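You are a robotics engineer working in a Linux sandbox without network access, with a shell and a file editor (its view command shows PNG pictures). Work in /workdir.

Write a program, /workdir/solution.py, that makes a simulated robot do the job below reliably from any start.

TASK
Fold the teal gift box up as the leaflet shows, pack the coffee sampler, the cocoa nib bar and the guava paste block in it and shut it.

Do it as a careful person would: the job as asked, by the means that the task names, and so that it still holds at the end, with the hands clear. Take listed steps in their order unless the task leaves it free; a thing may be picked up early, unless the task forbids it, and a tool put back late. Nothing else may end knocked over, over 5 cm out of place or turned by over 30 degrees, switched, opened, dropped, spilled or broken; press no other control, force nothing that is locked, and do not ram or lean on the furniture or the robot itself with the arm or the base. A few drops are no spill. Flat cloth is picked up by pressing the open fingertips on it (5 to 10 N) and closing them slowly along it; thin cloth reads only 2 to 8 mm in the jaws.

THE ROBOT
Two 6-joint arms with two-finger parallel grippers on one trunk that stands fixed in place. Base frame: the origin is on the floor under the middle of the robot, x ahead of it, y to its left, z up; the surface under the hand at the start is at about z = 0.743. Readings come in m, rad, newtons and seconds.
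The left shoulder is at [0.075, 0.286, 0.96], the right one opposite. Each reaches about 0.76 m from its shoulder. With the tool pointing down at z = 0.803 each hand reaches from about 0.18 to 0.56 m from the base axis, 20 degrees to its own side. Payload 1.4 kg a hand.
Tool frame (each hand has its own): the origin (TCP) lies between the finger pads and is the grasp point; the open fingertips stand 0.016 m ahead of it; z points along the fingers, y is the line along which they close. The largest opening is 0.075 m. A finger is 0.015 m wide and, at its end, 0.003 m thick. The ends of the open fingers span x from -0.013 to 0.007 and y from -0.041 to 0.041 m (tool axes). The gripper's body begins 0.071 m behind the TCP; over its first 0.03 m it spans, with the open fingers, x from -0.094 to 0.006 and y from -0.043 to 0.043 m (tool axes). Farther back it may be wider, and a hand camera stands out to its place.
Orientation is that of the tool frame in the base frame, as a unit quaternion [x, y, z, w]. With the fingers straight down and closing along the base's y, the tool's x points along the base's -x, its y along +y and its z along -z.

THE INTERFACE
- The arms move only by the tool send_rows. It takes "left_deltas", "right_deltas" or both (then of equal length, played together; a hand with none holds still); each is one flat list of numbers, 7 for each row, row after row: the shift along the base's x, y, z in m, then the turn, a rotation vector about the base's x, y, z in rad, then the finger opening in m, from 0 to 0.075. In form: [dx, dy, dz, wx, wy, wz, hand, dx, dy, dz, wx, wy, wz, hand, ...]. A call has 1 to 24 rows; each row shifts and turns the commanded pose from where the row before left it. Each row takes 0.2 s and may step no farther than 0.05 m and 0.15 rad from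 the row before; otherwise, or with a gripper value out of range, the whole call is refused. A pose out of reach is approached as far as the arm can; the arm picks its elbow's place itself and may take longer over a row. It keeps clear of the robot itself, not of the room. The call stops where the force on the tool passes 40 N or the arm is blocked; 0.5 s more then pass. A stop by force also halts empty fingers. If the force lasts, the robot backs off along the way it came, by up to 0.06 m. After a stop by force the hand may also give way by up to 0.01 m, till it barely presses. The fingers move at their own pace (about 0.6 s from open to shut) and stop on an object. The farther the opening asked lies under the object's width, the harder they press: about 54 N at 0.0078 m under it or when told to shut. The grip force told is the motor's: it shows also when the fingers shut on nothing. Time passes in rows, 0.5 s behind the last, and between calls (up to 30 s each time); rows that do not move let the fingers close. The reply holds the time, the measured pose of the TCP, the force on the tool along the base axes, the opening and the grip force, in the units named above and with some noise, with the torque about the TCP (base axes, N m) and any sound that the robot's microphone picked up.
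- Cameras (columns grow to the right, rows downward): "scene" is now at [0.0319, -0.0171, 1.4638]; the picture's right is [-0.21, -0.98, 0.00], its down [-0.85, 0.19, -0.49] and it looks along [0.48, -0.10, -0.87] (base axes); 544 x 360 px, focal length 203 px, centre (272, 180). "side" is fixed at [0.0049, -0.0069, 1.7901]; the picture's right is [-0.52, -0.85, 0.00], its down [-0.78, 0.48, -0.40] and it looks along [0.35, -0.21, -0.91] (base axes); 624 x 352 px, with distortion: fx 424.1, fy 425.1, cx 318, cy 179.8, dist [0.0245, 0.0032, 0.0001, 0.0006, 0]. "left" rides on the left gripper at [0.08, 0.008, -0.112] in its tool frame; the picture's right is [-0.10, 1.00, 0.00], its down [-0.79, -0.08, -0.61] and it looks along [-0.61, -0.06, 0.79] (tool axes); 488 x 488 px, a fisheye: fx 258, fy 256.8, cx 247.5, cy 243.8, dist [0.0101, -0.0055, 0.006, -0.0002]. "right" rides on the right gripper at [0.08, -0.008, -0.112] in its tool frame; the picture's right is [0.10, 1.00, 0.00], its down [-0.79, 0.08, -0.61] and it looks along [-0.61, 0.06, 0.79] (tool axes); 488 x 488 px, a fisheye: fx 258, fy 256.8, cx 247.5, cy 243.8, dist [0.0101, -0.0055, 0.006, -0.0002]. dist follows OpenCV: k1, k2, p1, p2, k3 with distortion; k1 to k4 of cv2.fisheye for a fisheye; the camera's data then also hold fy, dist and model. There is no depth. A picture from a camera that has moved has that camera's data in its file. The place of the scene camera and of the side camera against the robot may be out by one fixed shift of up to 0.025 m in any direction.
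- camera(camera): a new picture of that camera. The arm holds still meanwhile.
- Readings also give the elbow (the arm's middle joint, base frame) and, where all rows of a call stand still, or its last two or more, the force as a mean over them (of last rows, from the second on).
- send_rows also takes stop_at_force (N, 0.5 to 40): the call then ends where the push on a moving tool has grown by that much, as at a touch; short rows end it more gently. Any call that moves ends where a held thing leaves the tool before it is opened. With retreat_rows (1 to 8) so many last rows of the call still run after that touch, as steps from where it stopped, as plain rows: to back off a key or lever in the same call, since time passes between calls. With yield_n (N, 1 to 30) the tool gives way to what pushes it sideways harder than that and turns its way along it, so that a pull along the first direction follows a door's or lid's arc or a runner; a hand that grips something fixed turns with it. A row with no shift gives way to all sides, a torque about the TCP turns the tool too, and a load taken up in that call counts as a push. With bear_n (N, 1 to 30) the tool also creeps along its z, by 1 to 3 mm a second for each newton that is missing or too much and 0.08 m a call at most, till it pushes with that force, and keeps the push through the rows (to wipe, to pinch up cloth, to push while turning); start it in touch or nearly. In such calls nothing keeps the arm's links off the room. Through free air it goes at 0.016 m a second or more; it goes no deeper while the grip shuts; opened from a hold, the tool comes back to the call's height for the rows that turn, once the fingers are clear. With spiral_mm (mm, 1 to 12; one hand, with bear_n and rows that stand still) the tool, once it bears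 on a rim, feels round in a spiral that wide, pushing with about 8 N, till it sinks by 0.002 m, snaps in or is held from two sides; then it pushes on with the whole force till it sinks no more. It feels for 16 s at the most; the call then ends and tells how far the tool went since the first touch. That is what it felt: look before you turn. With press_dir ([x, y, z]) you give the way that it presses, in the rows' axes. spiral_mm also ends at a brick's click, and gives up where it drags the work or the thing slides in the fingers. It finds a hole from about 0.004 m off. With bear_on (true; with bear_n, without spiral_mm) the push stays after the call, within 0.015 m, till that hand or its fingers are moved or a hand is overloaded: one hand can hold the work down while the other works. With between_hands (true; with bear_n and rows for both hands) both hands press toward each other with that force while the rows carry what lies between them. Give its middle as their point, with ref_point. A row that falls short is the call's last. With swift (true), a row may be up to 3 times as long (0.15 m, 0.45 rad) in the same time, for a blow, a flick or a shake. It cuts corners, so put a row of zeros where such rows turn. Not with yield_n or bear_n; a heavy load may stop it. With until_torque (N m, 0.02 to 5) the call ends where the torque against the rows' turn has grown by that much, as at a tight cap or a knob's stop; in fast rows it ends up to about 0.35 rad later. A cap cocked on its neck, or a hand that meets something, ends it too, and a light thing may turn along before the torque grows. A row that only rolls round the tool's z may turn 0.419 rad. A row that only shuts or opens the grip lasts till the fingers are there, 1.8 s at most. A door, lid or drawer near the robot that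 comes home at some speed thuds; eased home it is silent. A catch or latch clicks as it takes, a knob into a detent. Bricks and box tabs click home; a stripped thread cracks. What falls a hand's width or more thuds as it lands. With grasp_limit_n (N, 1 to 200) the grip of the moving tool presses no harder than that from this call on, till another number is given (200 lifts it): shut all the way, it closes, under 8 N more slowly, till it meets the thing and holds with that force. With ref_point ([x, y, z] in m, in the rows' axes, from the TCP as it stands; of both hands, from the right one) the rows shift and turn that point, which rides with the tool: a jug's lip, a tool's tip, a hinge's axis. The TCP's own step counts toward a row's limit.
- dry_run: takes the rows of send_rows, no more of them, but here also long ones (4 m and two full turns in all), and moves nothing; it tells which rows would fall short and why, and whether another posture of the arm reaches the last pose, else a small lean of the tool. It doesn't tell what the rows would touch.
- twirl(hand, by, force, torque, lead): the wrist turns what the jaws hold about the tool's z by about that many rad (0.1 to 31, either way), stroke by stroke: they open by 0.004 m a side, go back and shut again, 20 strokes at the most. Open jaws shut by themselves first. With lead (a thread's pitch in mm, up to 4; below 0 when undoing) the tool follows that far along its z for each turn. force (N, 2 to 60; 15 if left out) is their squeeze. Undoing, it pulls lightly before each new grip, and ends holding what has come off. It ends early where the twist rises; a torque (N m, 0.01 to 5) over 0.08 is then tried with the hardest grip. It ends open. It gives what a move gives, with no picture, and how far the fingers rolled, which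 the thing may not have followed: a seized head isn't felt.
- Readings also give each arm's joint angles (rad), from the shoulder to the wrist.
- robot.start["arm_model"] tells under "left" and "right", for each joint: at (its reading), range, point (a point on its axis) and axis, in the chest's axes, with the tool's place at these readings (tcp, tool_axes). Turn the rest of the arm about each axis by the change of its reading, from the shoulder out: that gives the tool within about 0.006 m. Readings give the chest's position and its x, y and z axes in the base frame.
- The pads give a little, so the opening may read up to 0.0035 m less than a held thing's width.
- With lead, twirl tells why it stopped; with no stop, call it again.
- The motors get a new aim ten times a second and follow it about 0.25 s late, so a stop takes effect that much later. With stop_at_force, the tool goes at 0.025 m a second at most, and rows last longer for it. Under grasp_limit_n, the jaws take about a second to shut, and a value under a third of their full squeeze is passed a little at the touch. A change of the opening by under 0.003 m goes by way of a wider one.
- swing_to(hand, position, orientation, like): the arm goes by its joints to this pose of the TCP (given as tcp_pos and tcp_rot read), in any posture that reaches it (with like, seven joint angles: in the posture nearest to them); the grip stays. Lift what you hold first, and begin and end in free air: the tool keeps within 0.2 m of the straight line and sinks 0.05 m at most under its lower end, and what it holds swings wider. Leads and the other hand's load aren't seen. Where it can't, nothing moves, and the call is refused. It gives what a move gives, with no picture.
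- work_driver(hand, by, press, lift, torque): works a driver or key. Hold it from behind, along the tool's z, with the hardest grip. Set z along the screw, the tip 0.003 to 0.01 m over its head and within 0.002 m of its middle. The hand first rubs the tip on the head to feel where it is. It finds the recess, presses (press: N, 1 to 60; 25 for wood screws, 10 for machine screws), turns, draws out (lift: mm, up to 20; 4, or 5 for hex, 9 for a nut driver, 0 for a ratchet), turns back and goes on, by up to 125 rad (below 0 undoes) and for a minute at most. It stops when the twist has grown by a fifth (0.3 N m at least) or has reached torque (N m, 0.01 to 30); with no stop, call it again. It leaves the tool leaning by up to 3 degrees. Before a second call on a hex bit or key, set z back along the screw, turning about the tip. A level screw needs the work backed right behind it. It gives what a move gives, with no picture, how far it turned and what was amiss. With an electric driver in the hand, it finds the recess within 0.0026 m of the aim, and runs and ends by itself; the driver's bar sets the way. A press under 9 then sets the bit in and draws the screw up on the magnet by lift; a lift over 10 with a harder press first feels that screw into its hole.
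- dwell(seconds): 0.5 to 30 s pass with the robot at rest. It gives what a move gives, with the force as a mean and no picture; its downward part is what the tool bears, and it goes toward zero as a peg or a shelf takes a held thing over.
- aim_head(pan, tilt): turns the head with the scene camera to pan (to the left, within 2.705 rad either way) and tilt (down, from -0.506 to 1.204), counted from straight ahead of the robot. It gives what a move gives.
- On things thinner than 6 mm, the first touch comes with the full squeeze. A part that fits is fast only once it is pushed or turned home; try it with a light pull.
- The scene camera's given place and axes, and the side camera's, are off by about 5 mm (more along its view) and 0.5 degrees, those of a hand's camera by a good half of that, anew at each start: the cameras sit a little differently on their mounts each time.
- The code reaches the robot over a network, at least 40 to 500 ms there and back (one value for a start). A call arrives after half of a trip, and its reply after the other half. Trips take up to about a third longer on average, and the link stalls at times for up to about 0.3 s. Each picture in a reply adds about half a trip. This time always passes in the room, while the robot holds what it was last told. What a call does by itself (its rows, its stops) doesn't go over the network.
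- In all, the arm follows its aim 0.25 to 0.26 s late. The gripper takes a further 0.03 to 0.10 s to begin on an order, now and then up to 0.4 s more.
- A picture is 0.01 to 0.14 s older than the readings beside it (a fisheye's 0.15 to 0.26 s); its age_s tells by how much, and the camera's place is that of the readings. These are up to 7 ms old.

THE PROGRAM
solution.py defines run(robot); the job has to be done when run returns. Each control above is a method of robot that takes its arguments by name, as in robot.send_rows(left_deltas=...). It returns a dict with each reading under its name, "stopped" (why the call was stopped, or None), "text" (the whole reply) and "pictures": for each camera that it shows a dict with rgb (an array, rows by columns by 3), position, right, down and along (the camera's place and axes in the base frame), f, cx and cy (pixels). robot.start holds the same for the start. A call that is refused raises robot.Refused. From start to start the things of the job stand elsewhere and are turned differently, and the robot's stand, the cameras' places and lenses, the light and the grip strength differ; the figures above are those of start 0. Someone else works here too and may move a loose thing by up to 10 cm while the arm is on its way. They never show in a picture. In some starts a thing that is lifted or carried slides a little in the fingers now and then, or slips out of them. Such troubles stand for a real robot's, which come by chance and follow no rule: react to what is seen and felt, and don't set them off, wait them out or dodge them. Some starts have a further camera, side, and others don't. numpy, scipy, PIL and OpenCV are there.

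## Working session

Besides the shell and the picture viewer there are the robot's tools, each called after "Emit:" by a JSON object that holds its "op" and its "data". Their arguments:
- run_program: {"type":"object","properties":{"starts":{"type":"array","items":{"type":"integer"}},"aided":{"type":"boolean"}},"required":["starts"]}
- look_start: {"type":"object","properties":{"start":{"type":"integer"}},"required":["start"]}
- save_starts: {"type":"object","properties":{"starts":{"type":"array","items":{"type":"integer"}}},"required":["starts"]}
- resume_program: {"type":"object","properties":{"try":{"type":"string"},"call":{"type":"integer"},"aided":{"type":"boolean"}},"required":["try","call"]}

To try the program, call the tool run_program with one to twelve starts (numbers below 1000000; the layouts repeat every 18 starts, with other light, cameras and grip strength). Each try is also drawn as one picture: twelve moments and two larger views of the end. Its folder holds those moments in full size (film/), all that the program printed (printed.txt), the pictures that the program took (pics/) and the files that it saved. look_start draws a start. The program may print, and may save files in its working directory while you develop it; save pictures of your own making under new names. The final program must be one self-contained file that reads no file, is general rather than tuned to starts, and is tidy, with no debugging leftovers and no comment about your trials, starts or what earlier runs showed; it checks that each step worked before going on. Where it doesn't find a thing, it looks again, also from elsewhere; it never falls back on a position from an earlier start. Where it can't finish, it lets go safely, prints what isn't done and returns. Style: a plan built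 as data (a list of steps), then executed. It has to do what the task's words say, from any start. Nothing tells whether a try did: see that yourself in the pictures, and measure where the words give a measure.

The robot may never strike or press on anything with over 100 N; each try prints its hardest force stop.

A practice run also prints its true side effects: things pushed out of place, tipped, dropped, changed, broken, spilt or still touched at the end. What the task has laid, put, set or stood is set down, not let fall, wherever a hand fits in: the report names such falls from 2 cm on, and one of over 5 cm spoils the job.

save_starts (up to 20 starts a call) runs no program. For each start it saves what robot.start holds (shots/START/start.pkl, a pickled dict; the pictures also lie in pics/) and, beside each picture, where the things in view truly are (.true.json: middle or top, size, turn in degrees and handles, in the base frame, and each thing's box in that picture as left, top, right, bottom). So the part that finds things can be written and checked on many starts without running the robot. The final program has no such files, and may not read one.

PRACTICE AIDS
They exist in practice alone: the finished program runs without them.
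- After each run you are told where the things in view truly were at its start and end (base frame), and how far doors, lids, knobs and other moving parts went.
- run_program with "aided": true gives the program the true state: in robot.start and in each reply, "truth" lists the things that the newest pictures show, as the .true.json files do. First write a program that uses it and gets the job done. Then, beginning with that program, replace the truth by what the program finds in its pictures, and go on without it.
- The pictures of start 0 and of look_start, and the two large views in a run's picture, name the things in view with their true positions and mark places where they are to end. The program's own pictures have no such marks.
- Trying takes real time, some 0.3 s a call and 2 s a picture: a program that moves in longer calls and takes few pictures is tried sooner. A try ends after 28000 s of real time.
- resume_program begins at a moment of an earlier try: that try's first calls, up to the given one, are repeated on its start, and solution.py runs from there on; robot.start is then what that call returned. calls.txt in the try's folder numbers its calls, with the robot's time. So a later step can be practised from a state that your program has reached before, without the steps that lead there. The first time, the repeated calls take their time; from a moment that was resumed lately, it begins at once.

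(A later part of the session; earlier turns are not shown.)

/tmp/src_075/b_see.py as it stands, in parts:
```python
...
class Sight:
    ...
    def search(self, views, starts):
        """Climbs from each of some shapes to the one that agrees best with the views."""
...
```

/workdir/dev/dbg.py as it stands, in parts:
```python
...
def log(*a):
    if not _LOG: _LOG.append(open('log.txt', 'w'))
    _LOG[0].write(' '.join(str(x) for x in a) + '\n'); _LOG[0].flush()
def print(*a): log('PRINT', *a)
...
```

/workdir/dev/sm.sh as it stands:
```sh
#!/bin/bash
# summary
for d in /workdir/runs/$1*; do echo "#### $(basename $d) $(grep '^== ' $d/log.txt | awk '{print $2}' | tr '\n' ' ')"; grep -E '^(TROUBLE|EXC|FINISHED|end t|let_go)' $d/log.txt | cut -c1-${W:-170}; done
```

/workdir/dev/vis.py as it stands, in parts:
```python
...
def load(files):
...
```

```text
truly, parts that move: teal gift box right outer wall turns from 90 (shut) to 0 (open) degrees: 0 at the start, -1.9 to 91 on the way, 89.6 at the end; teal gift box right back ear turns from 90 (shut) to 0 (open) degrees: 0 at the start, -6.6 to 151.4 on the way, 89.6 at the end; teal gift box back wall turns from 90 (shut) to 0 (open) degrees: -0 at the start, -0 to 91.2 on the way, 91.2 at the end; teal gift box right wall top turns from 90 (shut) to 0 (open) degrees: 0 at the start, -1.1 to 88.1 on the way, 86.5 at the end; teal gift box right inner wall turns from 90 (shut) to 0 (open) degrees: 0 at the start, -0.1 to 122.5 on the way, 92.9 at the end; teal gift box right front ear turns from 90 (shut) to 0 (open) degrees: -0 at the start, -17.4 to 172 on the way, 89.7 at the end; teal gift box right lid wing turns from 90 (shut) to 0 (open) degrees: 0 at the start, -6.3 to 156.6 on the way, 93.3 at the end; teal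 gift box front wall turns from 90 (shut) to 0 (open) degrees: 0 at the start, 0 to 144.1 on the way, 85.9 at the end

start 88: the program ran to its end; ended at 1561 s after 806 calls; force stops 0; side effects: none; picture: runs/075_start88/film.png
truly, at the start (base frame, m): teal gift box middle [0.42, -0.015, 0.744], turned -81.0 degrees; coffee sampler middle [0.477, 0.285, 0.753], turned -10.0 degrees; teal gift box inside top [0.424, -0.015, 0.746], turned -81.0 degrees; cocoa nib bar middle [0.613, 0.272, 0.751], turned -118.0 degrees; guava paste block middle [0.608, -0.264, 0.751], turned -167.0 degrees; teal gift box front wall middle [0.328, -0.03, 0.744], turned to 0.0 degrees (shut 90.0, open 0.0); teal gift box right front ear middle [0.348, -0.151, 0.744], turned to -0.0 degrees (shut 90.0, open 0.0); teal gift box right outer wall middle [0.441, -0.144, 0.744], turned to 0.0 degrees (shut 90.0, open 0.0); teal gift box left front ear middle [0.309, 0.091, 0.744], turned to -0.0 degrees (shut 90.0, open 0.0); teal gift box right wall top middle [0.447, -0.18, 0.744], turned to 0.0 degrees (shut 90.0, open 0.0); teal gift box right inner wall middle [0.452, -0.215, 0.744], turned to 0.0 degrees (shut 90.0, open 0.0); teal gift box left outer wall middle [0.4, 0.114, 0.744], turned to 0.0 degrees (shut 90.0, open 0.0); teal gift box back wall middle [0.513, 0.0, 0.744], turned to -0.0 degrees (shut 90.0, open 0.0); teal gift box right back ear middle [0.531, -0.121, 0.744], turned to 0.0 degrees (shut 90.0, open 0.0); teal gift box left wall top middle [0.394, 0.15, 0.744], turned to 0.0 degrees (shut 90.0, open 0.0); teal gift box left inner wall middle [0.388, 0.184, 0.744], turned to 0.0 degrees (shut 90.0, open 0.0)
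truly, at the end (base frame, m): teal gift box middle [0.368, 0.007, 0.744], turned -90.0 degrees; coffee sampler middle [0.38, 0.064, 0.756], turned -90.0 degrees; teal gift box inside top [0.372, 0.007, 0.746], turned -90.0 degrees; cocoa nib bar middle [0.374, 0.016, 0.754], turned -90.0 degrees; guava paste block middle [0.388, -0.045, 0.754], turned -93.0 degrees; teal gift box left wall top middle [0.368, 0.102, 0.81], turned to 89.3 degrees (shut 90.0, open 0.0); teal gift box right wall top middle [0.369, -0.088, 0.81], turned to 82.1 degrees (shut 90.0, open 0.0); teal gift box left outer wall middle [0.368, 0.105, 0.777], turned to 89.6 degrees (shut 90.0, open 0.0); teal gift box left front ear middle [0.332, 0.102, 0.777], turned to 89.6 degrees (shut 90.0, open 0.0); teal gift box left inner wall middle [0.368, 0.098, 0.778], turned to 90.0 degrees (shut 90.0, open 0.0); teal gift box left lid wing middle [0.368, 0.094, 0.783], turned to 89.1 degrees (shut 90.0, open 0.0); teal gift box right outer wall middle [0.369, -0.092, 0.777], turned to 89.6 degrees (shut 90.0, open 0.0); teal gift box left back ear middle [0.401, 0.102, 0.775], turned to 89.6 degrees (shut 90.0, open 0.0); teal gift box right inner wall middle [0.369, -0.084, 0.778], turned to 97.2 degrees (shut 90.0, open 0.0); teal gift box right lid wing middle [0.369, -0.079, 0.783], turned to 93.6 degrees (shut 90.0, open 0.0); teal gift box right back ear middle [0.402, -0.088, 0.775], turned to 89.6 degrees (shut 90.0, open 0.0)
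truly, parts that move: teal gift box front wall turns from 90 (shut) to 0 (open) degrees: 0 at the start, 0 to 145.6 on the way, 86.7 at the end; teal gift box right front ear turns from 90 (shut) to 0 (open) degrees: -0 at the start, -21.3 to 164.4 on the way, 89.6 at the end; teal gift box right outer wall turns from 90 (shut) to 0 (open) degrees: 0 at the start, -1.7 to 90.6 on the way, 89.6 at the end; teal gift box left front ear turns from 90 (shut) to 0 (open) degrees: -0 at the start, -21.3 to 171.1 on the way, 89.6 at the end; teal gift box right wall top turns from 90 (shut) to 0 (open) degrees: 0 at the start, -0.3 to 83 on the way, 82.1 at the end; teal gift box right inner wall turns from 90 (shut) to 0 (open) degrees: 0 at the start, -0.1 to 118.4 on the way, 97.2 at the end; teal gift box left outer wall turns from 90 (shut) to 0 (open) degrees: 0 at the start, -0.1 to 90.4 on the way, 89.6 at the end; teal gift box back wall turns from 90 (shut) to 0 (open) degrees: -0 at the start, -0 to 91.2 on the way, 91.2 at the end
```

```bash
cd /workdir/dev; ./sm.sh 075; cd ../runs; for d in 075_start*; do if grep -q pressed $d/log.txt; then echo "#### $d $(grep -m1 variant $d/log.txt)"; grep -E ' top [lr].*(tuck|[LR]W)=' $d/log.txt | sed 's/.*\] //' | tr '\n' '|'; echo; awk '/^== 27a/,/^FINI/' $d/log.txt | grep -E 'nipped|lid[0-9]|low|landed|loose|gone|pressed|look' | sed -E 's/.*box\[[^]]*\]//; s/.*err\[[^]]*\]/ LOOK/; s/[RL][TI]=[0-9()]*//g' | tr '\n' '|'; echo; fi; done
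```

```text
#### 075_start72 0a 1a 2a 4a 5a 6a 6b 7a 7b 8a 8b 9a 9b 9c 10a 11a 12a 13a 14a 15a 16a 17a 18a 18b 19a 19b 19c 
TROUBLE Trouble('the left side flap did not roll over') ['side_wall:1520']
TROUBLE Trouble('the left side flap did not roll over') ['side_wall:1520']
TROUBLE Trouble('the left side flap did not roll over') ['side_wall:1520']
EXC Trouble('it did not work in 3 tries') ['perform:1821']
end t= 1234.8
#### 075_start73 0a 1a 3a 4a 5a 6a 7a 8a 8b 8c 9a 9b 9c 9d 9e 10a 11a 12a 13a 14a 15a 16a 17a 18a 19a 20a 21a 22a 23a 24a 25a 26a 27a 27b 27c 27d 
EXC Trouble('it did not work in 4 tries') ['perform:1821']
end t= 1866.4
#### 075_start74 0a 2a 3a 4a 5a 6a 6b 7a 7b 8a 8b 8c 9a 9b 9c 9d 9e 10a 11a 12a 13a 14a 15a 16a 17a 18a 19a 20a 21a 22a 23a 24a 25a 26a 27a 
FINISHED
end t= 1562.2
#### 075_start75 0a 1a 2a 4a 5a 6a 7a 8a 8b 8c 8d 8e 9a 9b 9c 10a 11a 12a 13a 14a 15a 16a 17a 18a 19a 20a 21a 22a 23a 23b 24a 25a 26a 27a 
TROUBLE Trouble('the hand missed the lid') []
FINISHED
end t= 1513.7
#### 075_start80 0a 1a 4a 4b 5a 6a 7a 7b 8a 8b 9a 9b 9c 9d 10a 11a 12a 13a 14a 15a 16a 17a 18a 19a 20a 20b 21a 22a 23a 24a 25a 26a 27a 
TROUBLE Trouble('the hand missed the coffee sampler') ['pack:1077']
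FINISHED
end t= 1589.6
#### 075_start82 0a 1a 3a 4a 5a 6a 6b 7a 7b 8a 8b 8c 8d 8e 8f 9a 9b 9c 10a 11a 12a 13a 14a 15a 16a 17a 18a 19a 20a 21a 22a 23a 24a 25a 26a 27a 
FINISHED
end t= 1546.3
#### 075_start83 0a 1a 2a 3a 4a 4b 5a 6a 7a 8a 8b 8c 9a 9b 9c 9d 9e 10a 11a 12a 13a 14a 15a 16a 17a 18a 19a 20a 21a 22a 23a 23b 23c 24a 25a 26a 27a 27b 27c 27d 
TROUBLE Trouble('the hand missed the lid') []
TROUBLE Trouble('the hand missed the lid') []
EXC Trouble('it did not work in 4 tries') ['perform:1821']
end t= 1919.2
#### 075_start84 0a 1a 2a 3a 4a 5a 6a 6b 7a 7b 7c 8a 8b 8c 8d 8e 8f 9a 9b 9c 10a 11a 12a 13a 14a 15a 16a 17a 18a 18b 18c 
TROUBLE Trouble('the right side flap did not roll over') ['side_wall:1520']
EXC Trouble('it did not work in 3 tries') ['perform:1821']
end t= 1349.5
#### 075_start85 0a 1a 2a 3a 4a 4b 4c 4d 4e 4f 4g 4h 4i 4j 5a 6a 6b 7a 7b 8a 8b 9a 9b 9c 9d 10a 11a 12a 13a 14a 15a 16a 17a 18a 19a 20a 21a 22a 23a 24a 25a 26a 27a 27b 
TROUBLE Blocked('stopped in row 7 (left hand): the force on the tool passed its limit at 40 N (the readings  ['start_front:1241', 'pinch:1207', 'go:776']
FINISHED
end t= 1746.7
#### 075_start86 0a 1a 2a 3a 4a 4b 4c 4d 4e 4f 4g 5a 6a 7a 7b 8a 8b 9a 9b 9c 10a 11a 12a 13a 14a 15a 16a 17a 18a 18b 19a 20a 20b 21a 22a 23a 24a 25a 26a 27a 
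TROUBLE Trouble('the hand missed the coffee sampler') ['pack:1077']
FINISHED
end t= 2132.1
#### 075_start87 0a 1a 2a 4a 5a 6a 6b 6c 7a 8a 8b 8c 9a 9b 9c 9d 10a 11a 12a 13a 14a 15a 16a 17a 18a 18b 19a 20a 21a 22a 23a 24a 25a 26a 27a 27b 
FINISHED
end t= 1803.1
#### 075_start88 0a 1a 4a 5a 6a 6b 7a 8a 8b 9a 9b 9c 9d 10a 11a 12a 13a 14a 15a 16a 17a 18a 19a 20a 20b 21a 22a 23a 24a 25a 26a 27a 
TROUBLE Trouble('the hand missed the coffee sampler') ['pack:1077']
FINISHED
end t= 1561.0
#### 075_start73   variant 146
tuck=124|LW=85 RW=84|LW=146|RW=145|
 LOOK  | RW=86 tuck=124| back=88 lid=8 tuck=120| back=91 lid=21| lid=40 tuck=126| lid=56| lid=70| | | LOOK back=86(91) lid=71(72) tuck=129(125)  | lid=78 tuck=120| tuck=124| front=86 lid=87 RW=89 tuck=92| lid=91 tuck=88| LOOK front=91(86) back=91(91) lid=88(91) tuck=73(88)  | | | LOOK tuck=73(88)  | | | LOOK tuck=73(88)  | | | LOOK tuck=70(88)  |
#### 075_start74   variant 156
tuck=125|LW=85 RW=84|LW=158|lid=3 RW=158|
 LOOK RW=99(94)  | lid=2 tuck=124| back=89 lid=10| lid=19 tuck=127| lid=36| lid=54| lid=72| | | LOOK lid=69(74) tuck=129(124) RW=99(94)  | lid=79 tuck=118| lid=81 tuck=123| front=87 lid=88 tuck=91| lid=91 tuck=88| LOOK front=88(87) lid=89(91) tuck=84(88) RW=99(94)  |
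#### 075_start75   variant 146
tuck=127|LW=86 RW=83|LW=147|RW=147|
 LOOK | RW=87 tuck=127| lid=8 tuck=122| back=91 lid=22| lid=43| lid=60| lid=73 tuck=118| lid=77| | LOOK lid=70(76) tuck=129(116)| tuck=115| lid=82 tuck=118| front=86 lid=87 tuck=92| lid=91 tuck=88| LOOK front=93(86) back=91(91) lid=87(91) tuck=85(88)|
#### 075_start80   variant 146
back=60 LBE=142 LW=1|back=71 LBE=82 RBE=68 RI=24 RW=-0|tuck=124|LW=87 RW=82|LW=146|lid=-0 RW=148|
 LOOK | lid=8 RW=87 tuck=132| back=90| lid=20| lid=35| lid=50| lid=70|  lid=73| | LOOK lid=71(73) tuck=129(130)| lid=80 tuck=123| tuck=128| lid=87 tuck=92| lid=91 tuck=88| LOOK front=94(87) back=91(91) lid=89(91) tuck=85(88)|
#### 075_start82   variant 156
back=80 front=71 LBE=67 LW=1 RO=1|LBE=85 RBE=63 RW=-0|tuck=123|LW=87 RW=82|LW=159|RW=161|
 LOOK  | lid=6 tuck=122| back=90 lid=11 tuck=128| lid=22| lid=36| lid=55 tuck=124| lid=73 tuck=120| lid=76| tuck=116| LOOK lid=68(74) tuck=129(116)  | tuck=111| lid=82 tuck=107| front=87 lid=88 tuck=91| lid=91| LOOK lid=90(91) tuck=85(88)  |
#### 075_start83   variant 146
tuck=124|LW=85 RW=86|LW=146|RW=148|
 LOOK  | lid=3 tuck=119| lid=10| back=91 lid=22| lid=41 tuck=123| lid=57 tuck=126| lid=66| lid=74 tuck=120| | LOOK lid=71(74) tuck=129(118)  | lid=78 tuck=114| | front=87 lid=83 tuck=95| lid=91 tuck=88| LOOK front=88 back=91 lid=89(91) tuck=74(88)  | LOOK  | | | LOOK tuck=72(88)  | | | LOOK tuck=72(88)  | | | LOOK tuck=71(88)  |
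#### 075_start85   variant 146
tilt1 z0.746 tuck=127|tilt1 z0.745 LW=83 RW=85|LW=148|RW=150|
 LOOK | tuck=127| lid=8| back=91 lid=18| lid=37 tuck=131| lid=54 RW=88 tuck=134| lid=68| lid=72| lid=74| LOOK lid=71(74) tuck=129(132)| lid=80 tuck=126| tuck=132| front=86 lid=86 tuck=93| lid=91 tuck=88| LOOK front=92(86) back=91(91) lid=89(91) tuck=74(88)| | | LOOK tuck=86(88)|
#### 075_start86   variant 146
tuck=126|LW=86 RW=84|LW=147|lid=-1 RW=148|
 LOOK | RW=87 tuck=126| back=88 lid=9 tuck=121| back=91 lid=22| lid=41| lid=59| lid=71| lid=74| tuck=124| LOOK lid=71(73) tuck=129(124)| lid=78 tuck=108| front=88 lid=87 tuck=92| | LW=89 lid=91 tuck=88| LOOK back=91(91) lid=90(91) tuck=77(89)|
#### 075_start87   variant 156
back=64 LBE=148 LW=1|back=73 LBE=86 RBE=67 RW=-1|tuck=129|LW=84 RW=85|LW=157|RW=156|
 LOOK | RW=93 tuck=82| back=91 lid=19 tuck=134| lid=24| lid=37| lid=53| lid=68| lid=71| | LOOK lid=68(71) tuck=129(133)| lid=80 tuck=130| | front=86 lid=86 tuck=93| lid=91 tuck=88| LOOK front=93(86) lid=88(90) tuck=73(90)| LOOK | | | LOOK front=93(86) tuck=85(90)|
#### 075_start88   variant 156
tuck=128|LW=85 RW=85|LW=156|lid=-1 RW=157|
 LOOK  | lid=2 RW=94 tuck=126| back=90 lid=5| lid=20| lid=38 tuck=129| lid=55 tuck=132| lid=68| lid=73| | LOOK lid=68(73) tuck=129(130)  | lid=77 tuck=126| | front=87 lid=85 tuck=94| lid=91 tuck=88| LOOK lid=89(91) tuck=86(88)  |
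```

```bash
cd /workdir/runs; awk '/^== 17a/,0' 075_start72/log.txt | cut -c1-190
```

```text
== 17a crease the right side flap call 405 t=776
  414 front wall l[ 41 -64  40] g2 F[-3 -3  2] box[416 -14 -92] front=84 LI=26 LO=45 LT=1
  421 raised r[ 95 -11  88] g0 F[ 5 -4 -1] box[416 -13 -92] front=81 RI=32 RO=84 RT=6
 look (541, 0.91, 2054) [417. -10. -92.] err[ 0.2  3.  -0.2] LBE=93(88) RO=46(46)
== 18a roll the right side wall over the ears call 429 t=824
  435 front wall r[ 41 -66  40] g2 F[ 3 -4  0] box[418 -13 -92] RI=25 RO=46 RT=1
  443 ear l[93 36 40] g2 F[-1 -1  3] box[418 -12 -92] 
  448 square l[96 26 30] g2 F[ 2  4 13] box[425 -12 -88] back=83 LFE=88
  449 square r[ 45 -57  38] g6 F[  6 -13   8] box[425 -12 -88] 
  454 back off r[ 45 -56  39] g2 F[-2  2  4] box[425 -12 -89] 
      front=82 back=83 RFE=95 RO=46 RT=1
  459 raised r[ 97 -13  85] g0 F[ 1 -1 -3] box[424 -12 -89] RBE=89 RO=88
  460 spread r[122  -4  59] g54 F[3 0 6] box[424 -12 -89] RBE=104 RFE=101 RI=43 RO=92 RT=12
      RFE=101 RBE=104 RO=92 RT=12 RI=43
  461 half r[99 -9 48] g39 F[ 2 -3  3] box[425 -12 -88] RBE=90 RFE=96 RI=52 RT=60
      front=82 RFE=96 RBE=90 RO=90 RT=60 RI=52
  463 rolled r[100 -11  27] g35 F[ 3 -3  2] box[425 -12 -88] RFE=89 RI=79 RO=88 RT=71
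      front=82 RFE=89 RBE=89 RO=88 RT=71 RI=79
  466 squeezed [92. 23. 23.] g9.0 gf54.7 F[ 0.  2. -1.] t=67.0 i=112.9 heard=0
  467 palm10 [93. 23. 21.] g9.0 gf18.0 F[-10.  -2.  23.] t=65.5 i=114.4 heard=0
  468 palm18 [94. 22. 17.] g9.1 gf18.9 F[-8. -2. 27.] t=64.0 i=115.8 heard=0
  469 palm21 [95. 21. 14.] g9.4 gf11.6 F[-9. -2. 29.] t=64.0 i=115.8 heard=0
  470 palm24 [96. 21. 14.] g9.8 gf6.7 F[-8. -2. 32.] t=64.0 i=115.7 heard=0
  471 palm25 [97. 20. 13.] g9.9 gf6.5 F[-8. -1. 32.] t=64.2 i=115.6 heard=0
  472 open [92. 13.  5.] g25.9 gf0.4 F[-8.  1. 31.] t=64.6 i=101.3 heard=0
  473 eased [88. 19. 13.] g25.9 gf0.3 F[-2.  2. -2.] t=63.1 i=104.1 heard=0
  475 squeezed [92. 23. 23.] g8.9 gf53.8 F[1. 2. 0.] t=62.2 i=117.5 heard=0
  476 palm10 [93. 23. 19.] g9.2 gf18.9 F[-8. -2. 24.] t=62.6 i=117.1 heard=0
  477 palm18 [95. 21. 14.] g9.3 gf19.3 F[-9. -3. 26.] t=63.3 i=116.5 heard=0
  478 palm21 [96. 20. 12.] g9.6 gf11.9 F[-7.  0. 27.] t=63.6 i=116.2 heard=0
  479 palm24 [97. 20. 12.] g10.0 gf6.5 F[-7. -2. 31.] t=64.3 i=115.5 heard=0
  480 palm25 [98. 18. 11.] g10.0 gf6.8 F[-8. -2. 33.] t=64.6 i=115.2 heard=0
  481 open [92. 13.  5.] g25.8 gf0.6 F[-7.  1. 33.] t=65.2 i=100.2 heard=0
  482 eased [88. 20. 14.] g25.8 gf0.1 F[-3.  0. -1.] t=63.1 i=104.4 heard=0
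  484 squeezed [92. 24. 22.] g8.8 gf54.7 F[0. 2. 1.] t=62.8 i=117.0 heard=0
  485 palm10 [93. 23. 18.] g9.1 gf18.3 F[-9. -2. 24.] t=63.1 i=116.7 heard=0
  486 palm18 [96. 20. 12.] g9.2 gf19.4 F[-10.  -3.  29.] t=63.6 i=116.1 heard=0
  487 palm21 [97. 20. 11.] g9.3 gf11.7 F[-8. -2. 30.] t=64.0 i=115.8 heard=0
  488 palm24 [97. 20. 11.] g9.7 gf7.0 F[-8. -1. 32.] t=64.5 i=115.3 heard=0
  489 palm25 [98. 19. 10.] g10.0 gf7.2 F[-10.  -3.  33.] t=65.2 i=114.6 heard=0
  !490 t=921 stopped in row 2 (right hand): the force on the tool passed its limit at 40 N (the readings are from after the
  491 eased [93. 23. 13.] g26.0 gf0.0 F[-2.  1.  0.] t=61.0 i=108.9 heard=0
 look (499, 0.9, 1996) [415. -18. -90.] err[-1.2  1.3 -0.3] back=79 LFE=93(82) LO=40(39) RFE=92(86) RO=41(40) RT=40(31) RI=47(57)
== 18b roll the right side wall over the ears call 500 t=936
  506 front wall r[ 41 -64  39] g2 F[ 2 -3  2] box[417 -21 -90] back=79 LFE=82 RBE=85 RFE=86 RI=57 RO=40 RT=31
  512 ear l[94 29 35] g2 F[-2  0  5] box[417 -21 -90] LO=39
  517 square l[96 24 29] g2 F[-1  1 13] box[419 -19 -88] front=92 LFE=76 LO=0
  518 square r[ 43 -54  38] g2 F[ 0 -5  7] box[419 -19 -88] 
  522 back off r[ 42 -59  39] g3 F[-2  3  5] box[417 -21 -90] tilt1 z0.745 LO=11 RFE=88
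      front=90 RFE=88 RBE=85 RO=40 RI=57
  526 spread r[ 97 -12  56] g48 F[ 2 -1 -3] box[419 -20 -88] LO=8 RBE=89 RI=65 RO=88 RT=36
      front=90 RFE=90 RBE=89 RO=88 RT=36 RI=65
  527 half r[105 -11  47] g39 F[2 0 5] box[419 -20 -88] RI=89 RO=79
      RFE=90 RBE=88 RO=79 RT=34 RI=89
  !528 t=986 stopped in row 2 (right hand): the held thing left the tool; the commanded pose is now the measured one
  530 rolled r[102 -16  23] g35 F[ 2 -3  2] box[420 -20 -88] RI=101 RO=88 RT=55
      front=90 RFE=90 RBE=89 RO=88 RT=55 RI=101
  533 squeezed [91. 25. 23.] g8.1 gf53.9 F[2. 4. 0.] t=61.5 i=118.2 heard=0
  534 palm10 [92. 24. 21.] g8.6 gf18.1 F[-8. -2. 21.] t=61.6 i=118.1 heard=0
  535 palm18 [94. 23. 17.] g8.6 gf18.7 F[-10.  -1.  25.] t=63.5 i=116.3 heard=0
  536 palm21 [95. 21. 14.] g9.1 gf12.0 F[-9. -3. 28.] t=69.8 i=110.2 heard=0
  !537 t=1001 heard: click, click
  537 palm24 [96. 21. 13.] g9.4 gf6.9 F[-6. -2. 32.] t=80.7 i=99.6 heard=2
  538 palm25 [96. 21. 12.] g9.5 gf7.5 F[-7. -1. 31.] t=82.9 i=97.5 heard=2
  539 open [90. 19. 10.] g26.1 gf0.0 F[-6.  2. 31.] t=89.8 i=89.6 heard=2
  540 eased [87. 27. 19.] g25.9 gf0.0 F[-2.  1. -0.] t=89.9 i=89.5 heard=2
 look (401, 0.85, 1812) [411.  -2. -80.] err[-1.4  2.1 -0.4] front=90 back=85 LFE=93(74) LBE=94(88) LO=21(9) LT=-12(1) LI=21(25) RO=90(90) RT=90(90) RI=90(90)
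== 19a roll the left side wall over the ears call 549 t=1020
-- bring [415.   0. -90.]
  554 front wall l[ 41 -61  40] g2 F[-4 -3  2] box[414  -6 -80] back=86 RI=90
 look (425, 0.9, 1849) [418.  -1. -89.] err[-0.1  3.5  0.2] LFE=93(74) LBE=93(88) LO=18(8) LT=-11(1)
  569 front wall r[ 44 -61  39] g2 F[-1  0  0] box[418  -6 -90] RT=90
  574 raised l[ 94 -12  85] g0 F[-2 -1 -3] box[418  -7 -90] 
  575 spread l[114  -2  59] g54 F[ 2 -1  3] box[418  -7 -90] 
      front=90 LFE=74 LBE=88 LO=9 LT=1 LI=24 LW=1
  576 half l[109 -17  36] g38 F[-2 -2  1] box[418  -7 -90] 
      front=90 LFE=74 LBE=88 LO=9 LT=1 LI=24
  578 rolled l[109 -19  19] g35 F[-3 -2  2] box[418  -7 -90] 
      front=90 LFE=74 LBE=88 LO=9 LT=1 LI=24
  581 squeezed [92. 29. 25.] g2.1 gf53.8 F[ 3. -4.  1.] t=0.6 i=24.3 heard=2
PRINT   trouble: the left side flap did not roll over
TROUBLE Trouble('the left side flap did not roll over') ['side_wall:1520']
  581 exc l[92 29 25] g2 F[4 3 1] box[418  -6 -90] LFE=87 LO=11
  582 exc r[ 46 -61  37] g2 F[-1  1 10] box[418  -6 -90] 
 look (441, 0.87, 1891) [418.  -4. -90.] err[-0.6  0.6 -0.2] LBE=95(88) LO=11(11) LT=0(1) LI=29(24)
== 19b roll the left side wall over the ears call 599 t=1104
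  605 front wall r[ 42 -61  40] g3 F[-1  2  1] box[418  -6 -90] 
  610 raised l[ 93 -12  86] g0 F[-2 -3 -2] box[419  -7 -90] 
  611 spread l[115  -1  58] g54 F[1 1 2] box[419  -7 -90] 
      front=91 LFE=87 LBE=88 LO=11 LT=0 LI=23 LW=1
  612 half l[110 -17  37] g39 F[-1 -2  2] box[419  -7 -90] 
      front=91 LFE=87 LBE=88 LO=11 LT=0 LI=23
  614 rolled l[110 -17  20] g35 F[-4 -3  1] box[419  -7 -90] 
      front=91 LFE=87 LBE=88 LO=11 LT=0 LI=23
  617 squeezed [94. 30. 25.] g2.0 gf54.7 F[ 3. -4. -1.] t=0.1 i=23.0 heard=2
PRINT   trouble: the left side flap did not roll over
TROUBLE Trouble('the left side flap did not roll over') ['side_wall:1520']
  617 exc l[94 30 25] g2 F[ 4  3 -1] box[419  -7 -90] 
  618 exc r[ 45 -60  37] g3 F[0 1 8] box[419  -7 -90] 
 look (460, 0.89, 1889) [418.  -5. -90.] err[-1.2  0.7 -0.1] LBE=95(88)
== 19c roll the left side wall over the ears call 635 t=1168
  643 front wall r[ 42 -61  39] g2 F[ 0  5 -1] box[419  -7 -90] 
  648 raised l[ 93 -13  86] g0 F[-1 -1 -4] box[419  -7 -90] 
  649 spread l[114  -2  59] g54 F[ 0 -1  3] box[419  -7 -90] 
      front=91 LFE=88 LBE=88 LO=11 LT=-0 LW=1
  650 half l[112 -18  36] g39 F[-5 -8  1] box[419  -7 -90] LI=22
      front=91 LFE=88 LBE=88 LO=11 LT=-0 LI=22
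  652 rolled l[110 -18  19] g35 F[-3 -3  2] box[419  -7 -90] 
      front=91 LFE=88 LBE=88 LO=11 LT=-0 LI=22
  655 squeezed [95. 29. 25.] g2.3 gf53.9 F[ 2. -2. -0.] t=-0.1 i=22.5 heard=2
PRINT   trouble: the left side flap did not roll over
TROUBLE Trouble('the left side flap did not roll over') ['side_wall:1520']
  655 exc l[95 29 25] g2 F[2 2 0] box[419  -7 -90] 
  656 exc r[ 44 -61  38] g2 F[0 3 9] box[419  -7 -90] 
 look (437, 0.86, 1906) [419.  -5. -90.] err[-0.7  1.  -0.3] LBE=95(88)
EXC Trouble('it did not work in 3 tries') ['perform:1821']
end t= 1234.8
```

```bash
cd /workdir/runs; awk '/^== 14a/,0' 075_start84/log.txt | cut -c1-190
```

```text
== 14a fold the left front ear in call 435 t=833
  441 front wall r[ 41 -68  40] g2 F[0 2 0] box[413 -12 -86] tilt1 z0.745 RBE=88
  448 front top l[ 61 -44  20] g0 F[1 3 1] box[411 -12 -86] front=83 LFE=158
 look (559, 0.92, 2400) [408. -11. -86.] err[-0.8  0.1 -0.7] front=87(84) LFE=97(91)
== 15a fold the right front ear in call 457 t=882
  463 front wall l[ 42 -63  40] g2 F[-2 -1  0] box[409 -12 -87] front=88 LFE=91
  470 front top r[ 59 -46  21] g0 F[-1  0  1] box[410 -11 -86] front=83 RFE=164
 look (562, 0.9, 2392) [406. -10. -86.] err[-0.9  1.8 -0.5] LFE=97(91) RFE=90(95)
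== 16a crease the left side flap call 479 t=932
  485 front wall r[ 42 -62  41] g2 F[ 0  1 -1] box[409 -12 -86] tilt1 z0.745 front=88 RFE=95
  492 raised l[ 93 -10  89] g0 F[-3 -2 -1] box[409 -13 -86] front=82 LBE=86 LI=37 LO=83 LT=5
 look (540, 0.9, 2179) [407. -12. -86.] err[-0.3 -0.2 -0.6] front=85(83) LO=46(46) LI=31(28)
== 17a crease the right side flap call 500 t=978
  506 front wall l[ 41 -63  40] g3 F[-3 -2  0] box[411 -12 -86] front=85 LBE=84 LI=28 LO=45 LT=1
  515 raised r[ 96 -10  84] g0 F[ 0  5 -3] box[410 -12 -86] front=82 RI=23 RO=88 RT=4
 look (491, 0.9, 1904) [408. -11. -86.] err[-0.9  2.2 -0.5] RO=49(48) RI=20(20)
== 18a roll the right side wall over the ears call 523 t=1024
  529 front wall r[ 42 -64  38] g2 F[ 2 -2  0] box[411 -12 -86] front=85 RI=20 RO=48 RT=1
  535 ear l[93 34 38] g2 F[-2 -2  2] box[412 -11 -86] LBE=89
  540 square l[94 25 29] g2 F[ 3  2 10] box[413 -11 -85] front=92 LFE=88
  541 square r[ 44 -56  37] g3 F[ 2 -9  6] box[413 -11 -85] 
  546 back off r[ 43 -59  38] g3 F[-2  7  1] box[412 -11 -85] front=88 LO=42
      front=88 RFE=95 RBE=88 RO=47 RT=1
  551 raised r[ 96 -11  83] g0 F[ 1  4 -3] box[413 -11 -85] tilt1 z0.746 RO=90
  552 spread r[134   1  55] g54 F[ 6 -2  5] box[414  -9 -84] tilt1 z0.746 RBE=94 RFE=106 RI=32 RT=15
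      RFE=106 RBE=94 RO=91 RT=15 RI=32
  553 half r[97 -7 48] g39 F[0 0 4] box[413  -4 -85] RBE=89 RFE=96 RI=39 RO=86 RT=74
      front=86 RFE=96 RBE=89 RO=86 RT=74 RI=39
  555 rolled r[98 -9 25] g35 F[ 1 -3  2] box[414  -5 -85] RFE=91 RI=83 RO=88 RT=70
      front=86 RFE=91 RBE=89 RO=88 RT=70 RI=83
  558 squeezed [91. 24. 22.] g8.7 gf55.0 F[-0.  3.  0.] t=68.0 i=112.1 heard=0
  559 palm10 [91. 24. 17.] g9.3 gf19.3 F[-9. -4. 22.] t=67.9 i=112.0 heard=0
  560 palm18 [91. 24. 13.] g9.3 gf19.7 F[-6. -1. 24.] t=68.2 i=111.7 heard=0
  561 palm21 [92. 22.  9.] g9.4 gf11.7 F[-6. -1. 26.] t=68.3 i=111.7 heard=0
  562 palm24 [93. 20.  7.] g9.5 gf6.5 F[-6.  0. 28.] t=68.3 i=111.6 heard=0
  563 palm25 [93. 19.  7.] g9.5 gf6.7 F[-4. -1. 29.] t=68.4 i=111.6 heard=0
  564 open [88. 16.  3.] g25.4 gf0.1 F[-5.  2. 29.] t=66.5 i=99.9 heard=0
  565 eased [87. 25. 14.] g25.5 gf0.2 F[-2.  0. -2.] t=66.2 i=101.4 heard=0
  567 squeezed [90. 24. 22.] g8.4 gf54.9 F[0. 2. 0.] t=67.2 i=112.8 heard=0
  568 palm10 [90. 24. 16.] g9.3 gf19.6 F[-7. -2. 21.] t=67.6 i=112.4 heard=0
  569 palm18 [91. 22. 11.] g9.4 gf19.4 F[-7. -0. 25.] t=68.1 i=111.9 heard=0
  570 palm21 [92. 20.  8.] g9.2 gf12.6 F[-6. -1. 27.] t=68.3 i=111.7 heard=0
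  571 palm24 [92. 19.  7.] g9.7 gf6.1 F[-6. -2. 29.] t=68.5 i=111.5 heard=0
  572 palm25 [93. 17.  5.] g9.7 gf7.0 F[-6.  1. 29.] t=68.5 i=111.5 heard=0
  !573 t=1107 stopped in row 2 (right hand): the force on the tool passed its limit at 40 N (the readings are from after the
  574 eased [90. 23. 13.] g25.9 gf0.1 F[-1.  3.  0.] t=62.7 i=106.2 heard=0
  576 squeezed [92. 17. 15.] g8.5 gf55.2 F[2. 3. 0.] t=65.3 i=114.7 heard=0
  577 palm10 [92. 14.  6.] g8.9 gf19.0 F[-9. -3. 28.] t=65.5 i=114.3 heard=0
  578 palm18 [93. 12.  3.] g8.9 gf19.2 F[-8. -2. 34.] t=65.5 i=114.3 heard=0
  !579 t=1115 stopped in row 2 (right hand): the force on the tool passed its limit at 40 N (the readings are from after the
  580 eased [91. 21. 12.] g26.3 gf0.3 F[-2.  1.  1.] t=61.7 i=109.7 heard=0
 look (402, 0.85, 1787) [417.  -8. -82.] err[-1.5  2.5 -0.6] front=82 back=79 LFE=93(84) LBE=89(84) LO=41(39) RFE=93(86) RT=45(38) RI=64(68)
== 18b roll the right side wall over the ears call 589 t=1130
-- bring [415.   0. -90.]
  593 front wall r[ 42 -64  38] g3 F[ 1 -3  1] box[422 -11 -82] back=78 front=81 LFE=84 RFE=86 RI=68 RO=50 RT=39
 look (414, 0.88, 1813) [416.  -4. -90.] err[-0.3 -1.2 -0.3] LFE=93(84) LT=-4(1) RFE=93(86) RT=44(39)
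  606 front wall r[ 43 -64  40] g2 F[-2  3  0] box[421  -1 -90] RFE=95 RO=46
  611 ear l[95 29 34] g2 F[ 0 -2  5] box[420  -2 -90] LO=39
  616 square l[94 24 29] g2 F[ 0  1 12] box[421  -1 -89] front=92 LFE=79 LO=0
  617 square r[ 45 -57  39] g3 F[  3 -10   6] box[421  -1 -89] 
  622 back off r[ 44 -60  40] g3 F[-4  3 -1] box[419  -2 -90] front=89 LO=11
      front=89 RFE=95 RO=44 RT=39 RI=68
  626 spread r[ 97 -11  55] g48 F[ 4 -4 -2] box[420  -2 -89] RI=65 RO=88 RT=36
      front=89 RFE=95 RBE=89 RO=88 RT=36 RI=65
  627 half r[104 -11  47] g39 F[ 2 -3  6] box[420  -2 -89] RBE=92 RI=83 RO=82
      front=89 RFE=95 RBE=92 RO=82 RT=36 RI=83
  !628 t=1203 stopped in row 8 (right hand): the held thing left the tool; the commanded pose is now the measured one
  629 rolled r[102 -14  25] g35 F[-2  3  1] box[424  -4 -89] tilt1 z0.746 RBE=89 RFE=91 RI=96 RO=88 RT=54
      front=87 RFE=91 RBE=89 RO=88 RT=54 RI=96
  632 squeezed [95. 21. 24.] g8.7 gf55.3 F[1. 2. 0.] t=66.4 i=113.5 heard=0
  633 palm10 [95. 21. 20.] g9.5 gf19.8 F[-9. -5. 22.] t=66.6 i=113.3 heard=0
  634 palm18 [95. 20. 14.] g9.6 gf20.3 F[-7. -5. 23.] t=67.4 i=112.5 heard=0
  635 palm21 [95. 20. 12.] g9.8 gf11.5 F[-6. -4. 24.] t=67.8 i=112.1 heard=0
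  636 palm24 [96. 18.  8.] g10.3 gf9.0 F[-5. -3. 27.] t=68.3 i=111.6 heard=0
  637 palm25 [97. 18.  7.] g10.4 gf5.8 F[-4. -2. 27.] t=68.7 i=111.3 heard=0
  638 open [93. 18.  6.] g26.2 gf0.0 F[-2.  1. 27.] t=59.2 i=105.0 heard=0
  639 eased [94. 23. 16.] g26.6 gf0.7 F[-1.  0. -2.] t=59.2 i=107.5 heard=0
  641 squeezed [94. 21. 23.] g8.7 gf55.2 F[0. 2. 0.] t=63.9 i=115.9 heard=0
  642 palm10 [94. 19. 17.] g9.2 gf19.1 F[-8. -2. 22.] t=64.5 i=115.3 heard=0
  643 palm18 [95. 18. 12.] g9.2 gf19.4 F[-6. -0. 24.] t=65.7 i=114.2 heard=0
  644 palm21 [96. 17.  8.] g9.3 gf12.3 F[-6. -0. 25.] t=66.5 i=113.4 heard=0
  645 palm24 [97. 15.  5.] g9.6 gf6.8 F[-5. -0. 27.] t=67.2 i=112.8 heard=0
  646 palm25 [98. 14.  5.] g9.6 gf6.7 F[-5.  1. 28.] t=67.4 i=112.6 heard=0
  647 open [94. 13.  3.] g25.4 gf0.0 F[-3.  3. 28.] t=64.1 i=102.2 heard=0
  648 eased [94. 21. 13.] g25.7 gf0.7 F[-1.  0. -3.] t=63.1 i=103.7 heard=0
  650 squeezed [95. 19. 21.] g8.6 gf52.0 F[1. 3. 0.] t=65.4 i=114.5 heard=0
  651 palm10 [96. 17. 13.] g9.1 gf20.1 F[-8. -3. 22.] t=66.0 i=113.9 heard=0
  652 palm18 [97. 14.  7.] g9.0 gf19.5 F[-6. -1. 26.] t=67.4 i=112.5 heard=0
  653 palm21 [99. 12.  5.] g9.4 gf12.0 F[-6. -0. 28.] t=68.0 i=111.9 heard=0
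  654 palm24 [99. 11.  4.] g9.5 gf6.8 F[-6. -0. 31.] t=68.6 i=111.4 heard=0
  655 palm25 [99. 11.  3.] g9.5 gf7.4 F[-6.  1. 31.] t=68.8 i=111.2 heard=0
  656 open [94.  9.  1.] g25.4 gf0.1 F[-4.  3. 33.] t=65.6 i=100.4 heard=0
  657 eased [93. 19. 12.] g25.7 gf0.1 F[-0.  1. -3.] t=64.7 i=102.5 heard=0
 look (394, 0.84, 1864) [421.  -7. -86.] err[-1.2  1.3  0.1] front=86 LFE=93(80) LO=23(12) LT=-11(1) LI=23(27) RFE=93(87) RT=48(38) RI=60(69)
== 18c roll the right side wall over the ears call 666 t=1262
  674 front wall r[ 38 -55  50] g2 F[-1  1  5] box[440  -8 -85] front=78 RFE=95 RI=69 RO=52 RT=34
  680 ear l[91 30 35] g2 F[-3 -3  3] box[440  -8 -85] 
  685 square l[95 29 33] g2 F[-1  1 11] box[442  -6 -83] front=88 LBE=84 LFE=71
  686 square r[ 39 -45  49] g2 F[ 1 -4 16] box[442  -6 -83] 
  691 back off r[ 33 -49  54] g2 F[-1  3  4] box[440  -5 -85] tilt1 z0.746 front=85
      front=85 RFE=95 RO=52 RT=34 RI=69
  695 spread r[ 99 -14  55] g48 F[ 4 -5 -1] box[439  -4 -85] tilt1 z0.747 LBE=88 RO=86 RT=37
      front=85 RFE=95 RBE=88 RO=86 RT=37 RI=69
  696 half r[103 -10  45] g39 F[ 2 -3  3] box[441  -5 -84] RI=90 RT=31
      front=85 RFE=95 RBE=88 RO=85 RT=31 RI=90
  698 rolled r[103 -13  29] g35 F[ 3 -4  4] box[442  -6 -83] LBE=85 LFE=68 RFE=92 RI=104 RO=89 RT=44
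      front=85 RFE=92 RBE=89 RO=89 RT=44 RI=104
  701 squeezed [94. 28. 33.] g16.9 gf41.0 F[-2. -2.  8.] t=49.2 i=121.2 heard=0
PRINT   trouble: the right side flap did not roll over
TROUBLE Trouble('the right side flap did not roll over') ['side_wall:1520']
  701 exc l[104  29  31] g2 F[-2  2 10] box[459   0 -75] front=81 LBE=80 LFE=61 RI=121 RT=49
  702 exc r[94 28 33] g17 F[ 1 -3  8] box[459   0 -75] 
 look (481, 0.92, 1866) [450.  -2. -86.] err[-2.5  1.6 -0.7] front=82 LFE=73(62) LBE=84(80) LO=14(13) LT=-4(1) LI=31(27) RFE=89(88) RBE=91(86) RT=46(39) RI=66(72)
EXC Trouble('it did not work in 3 tries') ['perform:1821']
end t= 1349.5
```

```bash
cd /workdir/runs; cat > ../dev/sq.py <<'E'
import pickle,glob,re,sys
def key(n): return n.replace('teal gift box ', '').replace(' wall top', ' top').replace(' wall', '').replace('lid wing', 'wing').replace(' flap', '')
def short(n): return ''.join(w[0] for w in n.split()).upper() if ' ' in n else n
for d in sorted(glob.glob('07[145]_start*')):
    L=open(d+'/log.txt').read()
    if '== 18a' not in L: continue
    seg=re.split(r'== \d+[a-z] ',L[L.index('== 18a')+7:])[0]
    f=sorted(glob.glob(d+'/shot*square*'))
    if not f: continue
    T={short(key(t['name'])):t.get('now') for t in pickle.load(open(f[0],'rb'))['truth']}
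    ts=re.findall(r' (\w+) \[.*?t=([\d.]+) i=([\d.]+) heard=(\d+)',seg)
    first=next((i for i,t in enumerate(ts) if int(t[3])),None)
    half=re.search(r'half .*\n(.*)',seg)[1].split(); rolled=re.search(r'rolled .*\n(.*)',seg)[1].split()
    print(d[:3],d[-2:],'click@',first,'t',[round(float(t[1])) for t in ts[:3]],'|',' '.join(f'{k}={T[k]:.0f}' for k in ('front','back','RFE','RBE','LFE','LBE','RO','LO') if T.get(k) is not None),'|',' '.join(x for x in half if x[:2] in('RT','RI','RO')),'|',' '.join(rolled))
E
python3 ../dev/sq.py
```

```text
071 36 click@ 1 t [70, 80, 80] | front=92 back=84 RFE=101 RBE=84 LFE=90 LBE=90 RO=47 LO=49 | RI=58 RT=94 | 456 squeezed [95. 25. 27.] g8.5 gf54.4 F[ 0. 2. -0.] t=70.1 i=110.0 heard=0
071 37 click@ 2 t [71, 71, 80] | front=92 RFE=97 RBE=86 LFE=91 LBE=90 RO=46 LO=45 | RI=58 RT=92 | 488 squeezed [93. 28. 26.] g8.9 gf59.4 F[ 1. 2. -0.] t=70.6 i=109.5 heard=0
071 38 click@ None t [56, 59, 60] | front=92 RFE=97 RBE=88 LFE=93 LBE=88 RO=47 LO=47 | RI=107 | 504 squeezed [92. 25. 22.] g7.8 gf57.5 F[ 2. 3. -3.] t=56.2 i=123.2 heard=0
071 39 click@ None t [2] | front=92 RFE=101 RBE=87 LFE=95 LBE=89 RO=49 LO=46 | RT=5 | 451 squeezed [103. 23. 16.] g0.2 gf38.1 F[ 3. -1. -2.] t=2.2 i=14.4 heard=0
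071 44 click@ 6 t [69, 69, 70] | front=92 back=85 RFE=103 RBE=84 LFE=88 LBE=91 RO=45 LO=48 | RI=53 RT=94 | 468 squeezed [93. 24. 26.] g8.5 gf27.5 F[ 2. 4. -2.] t=68.7 i=111.3 heard=0
071 49 click@ 2 t [70, 72, 80] | front=92 back=89 RFE=94 RBE=86 LFE=91 LBE=91 RO=49 LO=47 | RI=74 RO=88 RT=79 | 614 squeezed [93. 24. 24.] g8.8 gf57.3 F[0. 0. 0.] t=69.7 i=110.4 heard=0
071 50 click@ 1 t [70, 80, 80] | front=92 back=86 RFE=102 RBE=85 LFE=91 LBE=90 RO=48 LO=47 | RI=60 RT=93 | 650 squeezed [98. 26. 26.] g8.8 gf54.4 F[1. 0. 1.] t=70.5 i=109.6 heard=0
074 58 click@ 1 t [70, 80, 80] | front=92 back=85 RFE=94 RBE=83 LFE=88 LBE=89 RO=45 LO=39 | RO=89 RT=55 RI=52 | front=86 RFE=89 RBE=89 RO=89 RT=96 RI=55
074 59 click@ 1 t [70, 80, 80] | front=92 back=85 RFE=97 RBE=83 LFE=92 LBE=88 RO=44 LO=46 | RO=89 RT=78 RI=30 | front=86 RFE=89 RBE=89 RO=89 RT=95 RI=61
074 60 click@ 2 t [70, 73, 80] | front=92 RFE=96 RBE=85 LFE=95 LBE=89 RO=45 LO=46 | RO=87 RT=66 RI=45 | front=91 RFE=92 RBE=89 RO=89 RT=91 RI=62
074 61 click@ 1 t [70, 80, 80] | front=92 RFE=96 RBE=84 LFE=91 LBE=90 RO=46 LO=48 | RO=90 RT=60 RI=48 | front=86 RFE=89 RBE=89 RO=89 RT=96 RI=54
074 63 click@ 2 t [69, 75, 80] | front=92 RFE=94 RBE=86 LFE=94 LBE=88 RO=47 LO=45 | RO=85 RT=82 RI=34 | front=91 RFE=90 RBE=90 RO=89 RT=92 RI=63
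074 64 click@ None t [64, 64, 66] | front=92 back=84 RFE=100 RBE=81 LFE=92 LBE=90 RO=46 LO=48 | RO=91 RT=58 RI=39 | front=91 RFE=99 RBE=90 RO=90 RT=63 RI=83
074 65 click@ None t [58, 58, 58] | front=92 RFE=94 RBE=86 LFE=93 LBE=89 RO=48 LO=48 | RO=91 RT=56 RI=41 | front=91 RFE=94 RBE=92 RO=90 RT=60 RI=87
074 66 click@ None t [60, 60, 61] | front=92 RFE=99 RBE=87 LFE=92 LBE=88 RO=48 LO=46 | RO=91 RT=62 RI=34 | front=91 RFE=99 RBE=92 RO=90 RT=62 RI=86
074 69 click@ 2 t [71, 79, 80] | front=92 RFE=93 RBE=85 LFE=94 LBE=90 RO=47 LO=46 | RO=85 RT=85 RI=29 | front=86 RFE=89 RBE=89 RO=89 RT=95 RI=58
074 70 click@ 6 t [68, 69, 71] | front=92 RFE=90 RBE=85 LFE=100 LBE=88 RO=48 LO=48 | RO=84 RT=76 RI=38 | front=91 RFE=90 RBE=89 RO=89 RT=81 RI=78
074 71 click@ 14 t [62, 62, 63] | front=92 RFE=97 RBE=87 LFE=91 LBE=87 RO=47 LO=47 | RO=90 RT=59 RI=54 | front=91 RFE=97 RBE=90 RO=90 RT=63 RI=90
075 72 click@ None t [67, 66, 64] | front=82 back=83 RFE=95 LFE=88 LBE=86 RO=46 LO=45 | RO=90 RT=60 RI=52 | front=82 RFE=89 RBE=89 RO=88 RT=71 RI=79
075 73 click@ 5 t [72, 72, 75] | front=92 back=84 RFE=93 RBE=86 LFE=92 LBE=88 RO=47 LO=47 | RO=89 RT=80 RI=30 | front=88 RFE=91 RBE=89 RO=88 RT=83 RI=68
075 74 click@ 1 t [70, 80, 80] | front=92 RFE=92 RBE=87 LFE=90 LBE=90 RO=48 LO=47 | RO=84 RT=73 RI=43 | front=86 RFE=89 RBE=89 RO=89 RT=96 RI=55
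075 75 click@ 1 t [70, 80, 81] | front=92 RFE=95 RBE=83 LFE=99 LBE=89 RO=48 LO=47 | RO=84 RT=79 RI=36 | front=90 RFE=90 RBE=89 RO=89 RT=92 RI=59
075 80 click@ 3 t [70, 71, 73] | front=92 RFE=100 RBE=86 LFE=92 LBE=89 RO=48 LO=46 | RO=90 RT=59 RI=55 | front=89 RFE=92 RBE=89 RO=89 RT=90 RI=62
075 82 click@ 1 t [70, 80, 80] | front=92 RFE=100 RBE=91 LFE=90 LBE=89 RO=46 LO=47 | RO=85 RT=67 RI=46 | front=86 RFE=90 RBE=89 RO=88 RT=82 RI=65
075 83 click@ 3 t [70, 71, 79] | front=92 RFE=93 RBE=85 LFE=93 LBE=88 RO=47 LO=48 | RO=86 RT=81 RI=32 | front=86 RFE=90 RBE=89 RO=88 RT=87 RI=63
075 84 click@ None t [68, 68, 68] | front=92 RFE=95 RBE=88 LFE=88 LBE=87 RO=48 LO=43 | RO=86 RT=74 RI=39 | front=86 RFE=91 RBE=89 RO=88 RT=70 RI=83
075 85 click@ 2 t [70, 76, 80] | front=92 RFE=94 RBE=88 LFE=100 LBE=90 RO=46 LO=48 | RO=83 RT=73 RI=46 | front=90 RFE=90 RBE=89 RO=89 RT=91 RI=64
075 86 click@ None t [64, 63, 63] | front=92 back=82 RFE=89 RBE=86 LFE=97 LBE=89 RO=47 LO=47 | RO=90 RT=54 RI=58 | front=89 RFE=89 RBE=89 RO=88 RT=70 RI=82
075 87 click@ None t [57, 57, 57] | front=92 back=81 RFE=100 RBE=84 LFE=95 LBE=90 RO=48 LO=47 | RO=90 RT=71 RI=36 | front=90 RFE=94 RBE=89 RO=88 RT=63 RI=87
075 88 click@ 20 t [61, 61, 61] | front=92 RFE=91 RBE=86 LFE=88 LBE=87 RO=47 LO=44 | RO=87 RT=75 RI=35 | front=88 RFE=92 RBE=89 RO=89 RT=67 RI=87
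```

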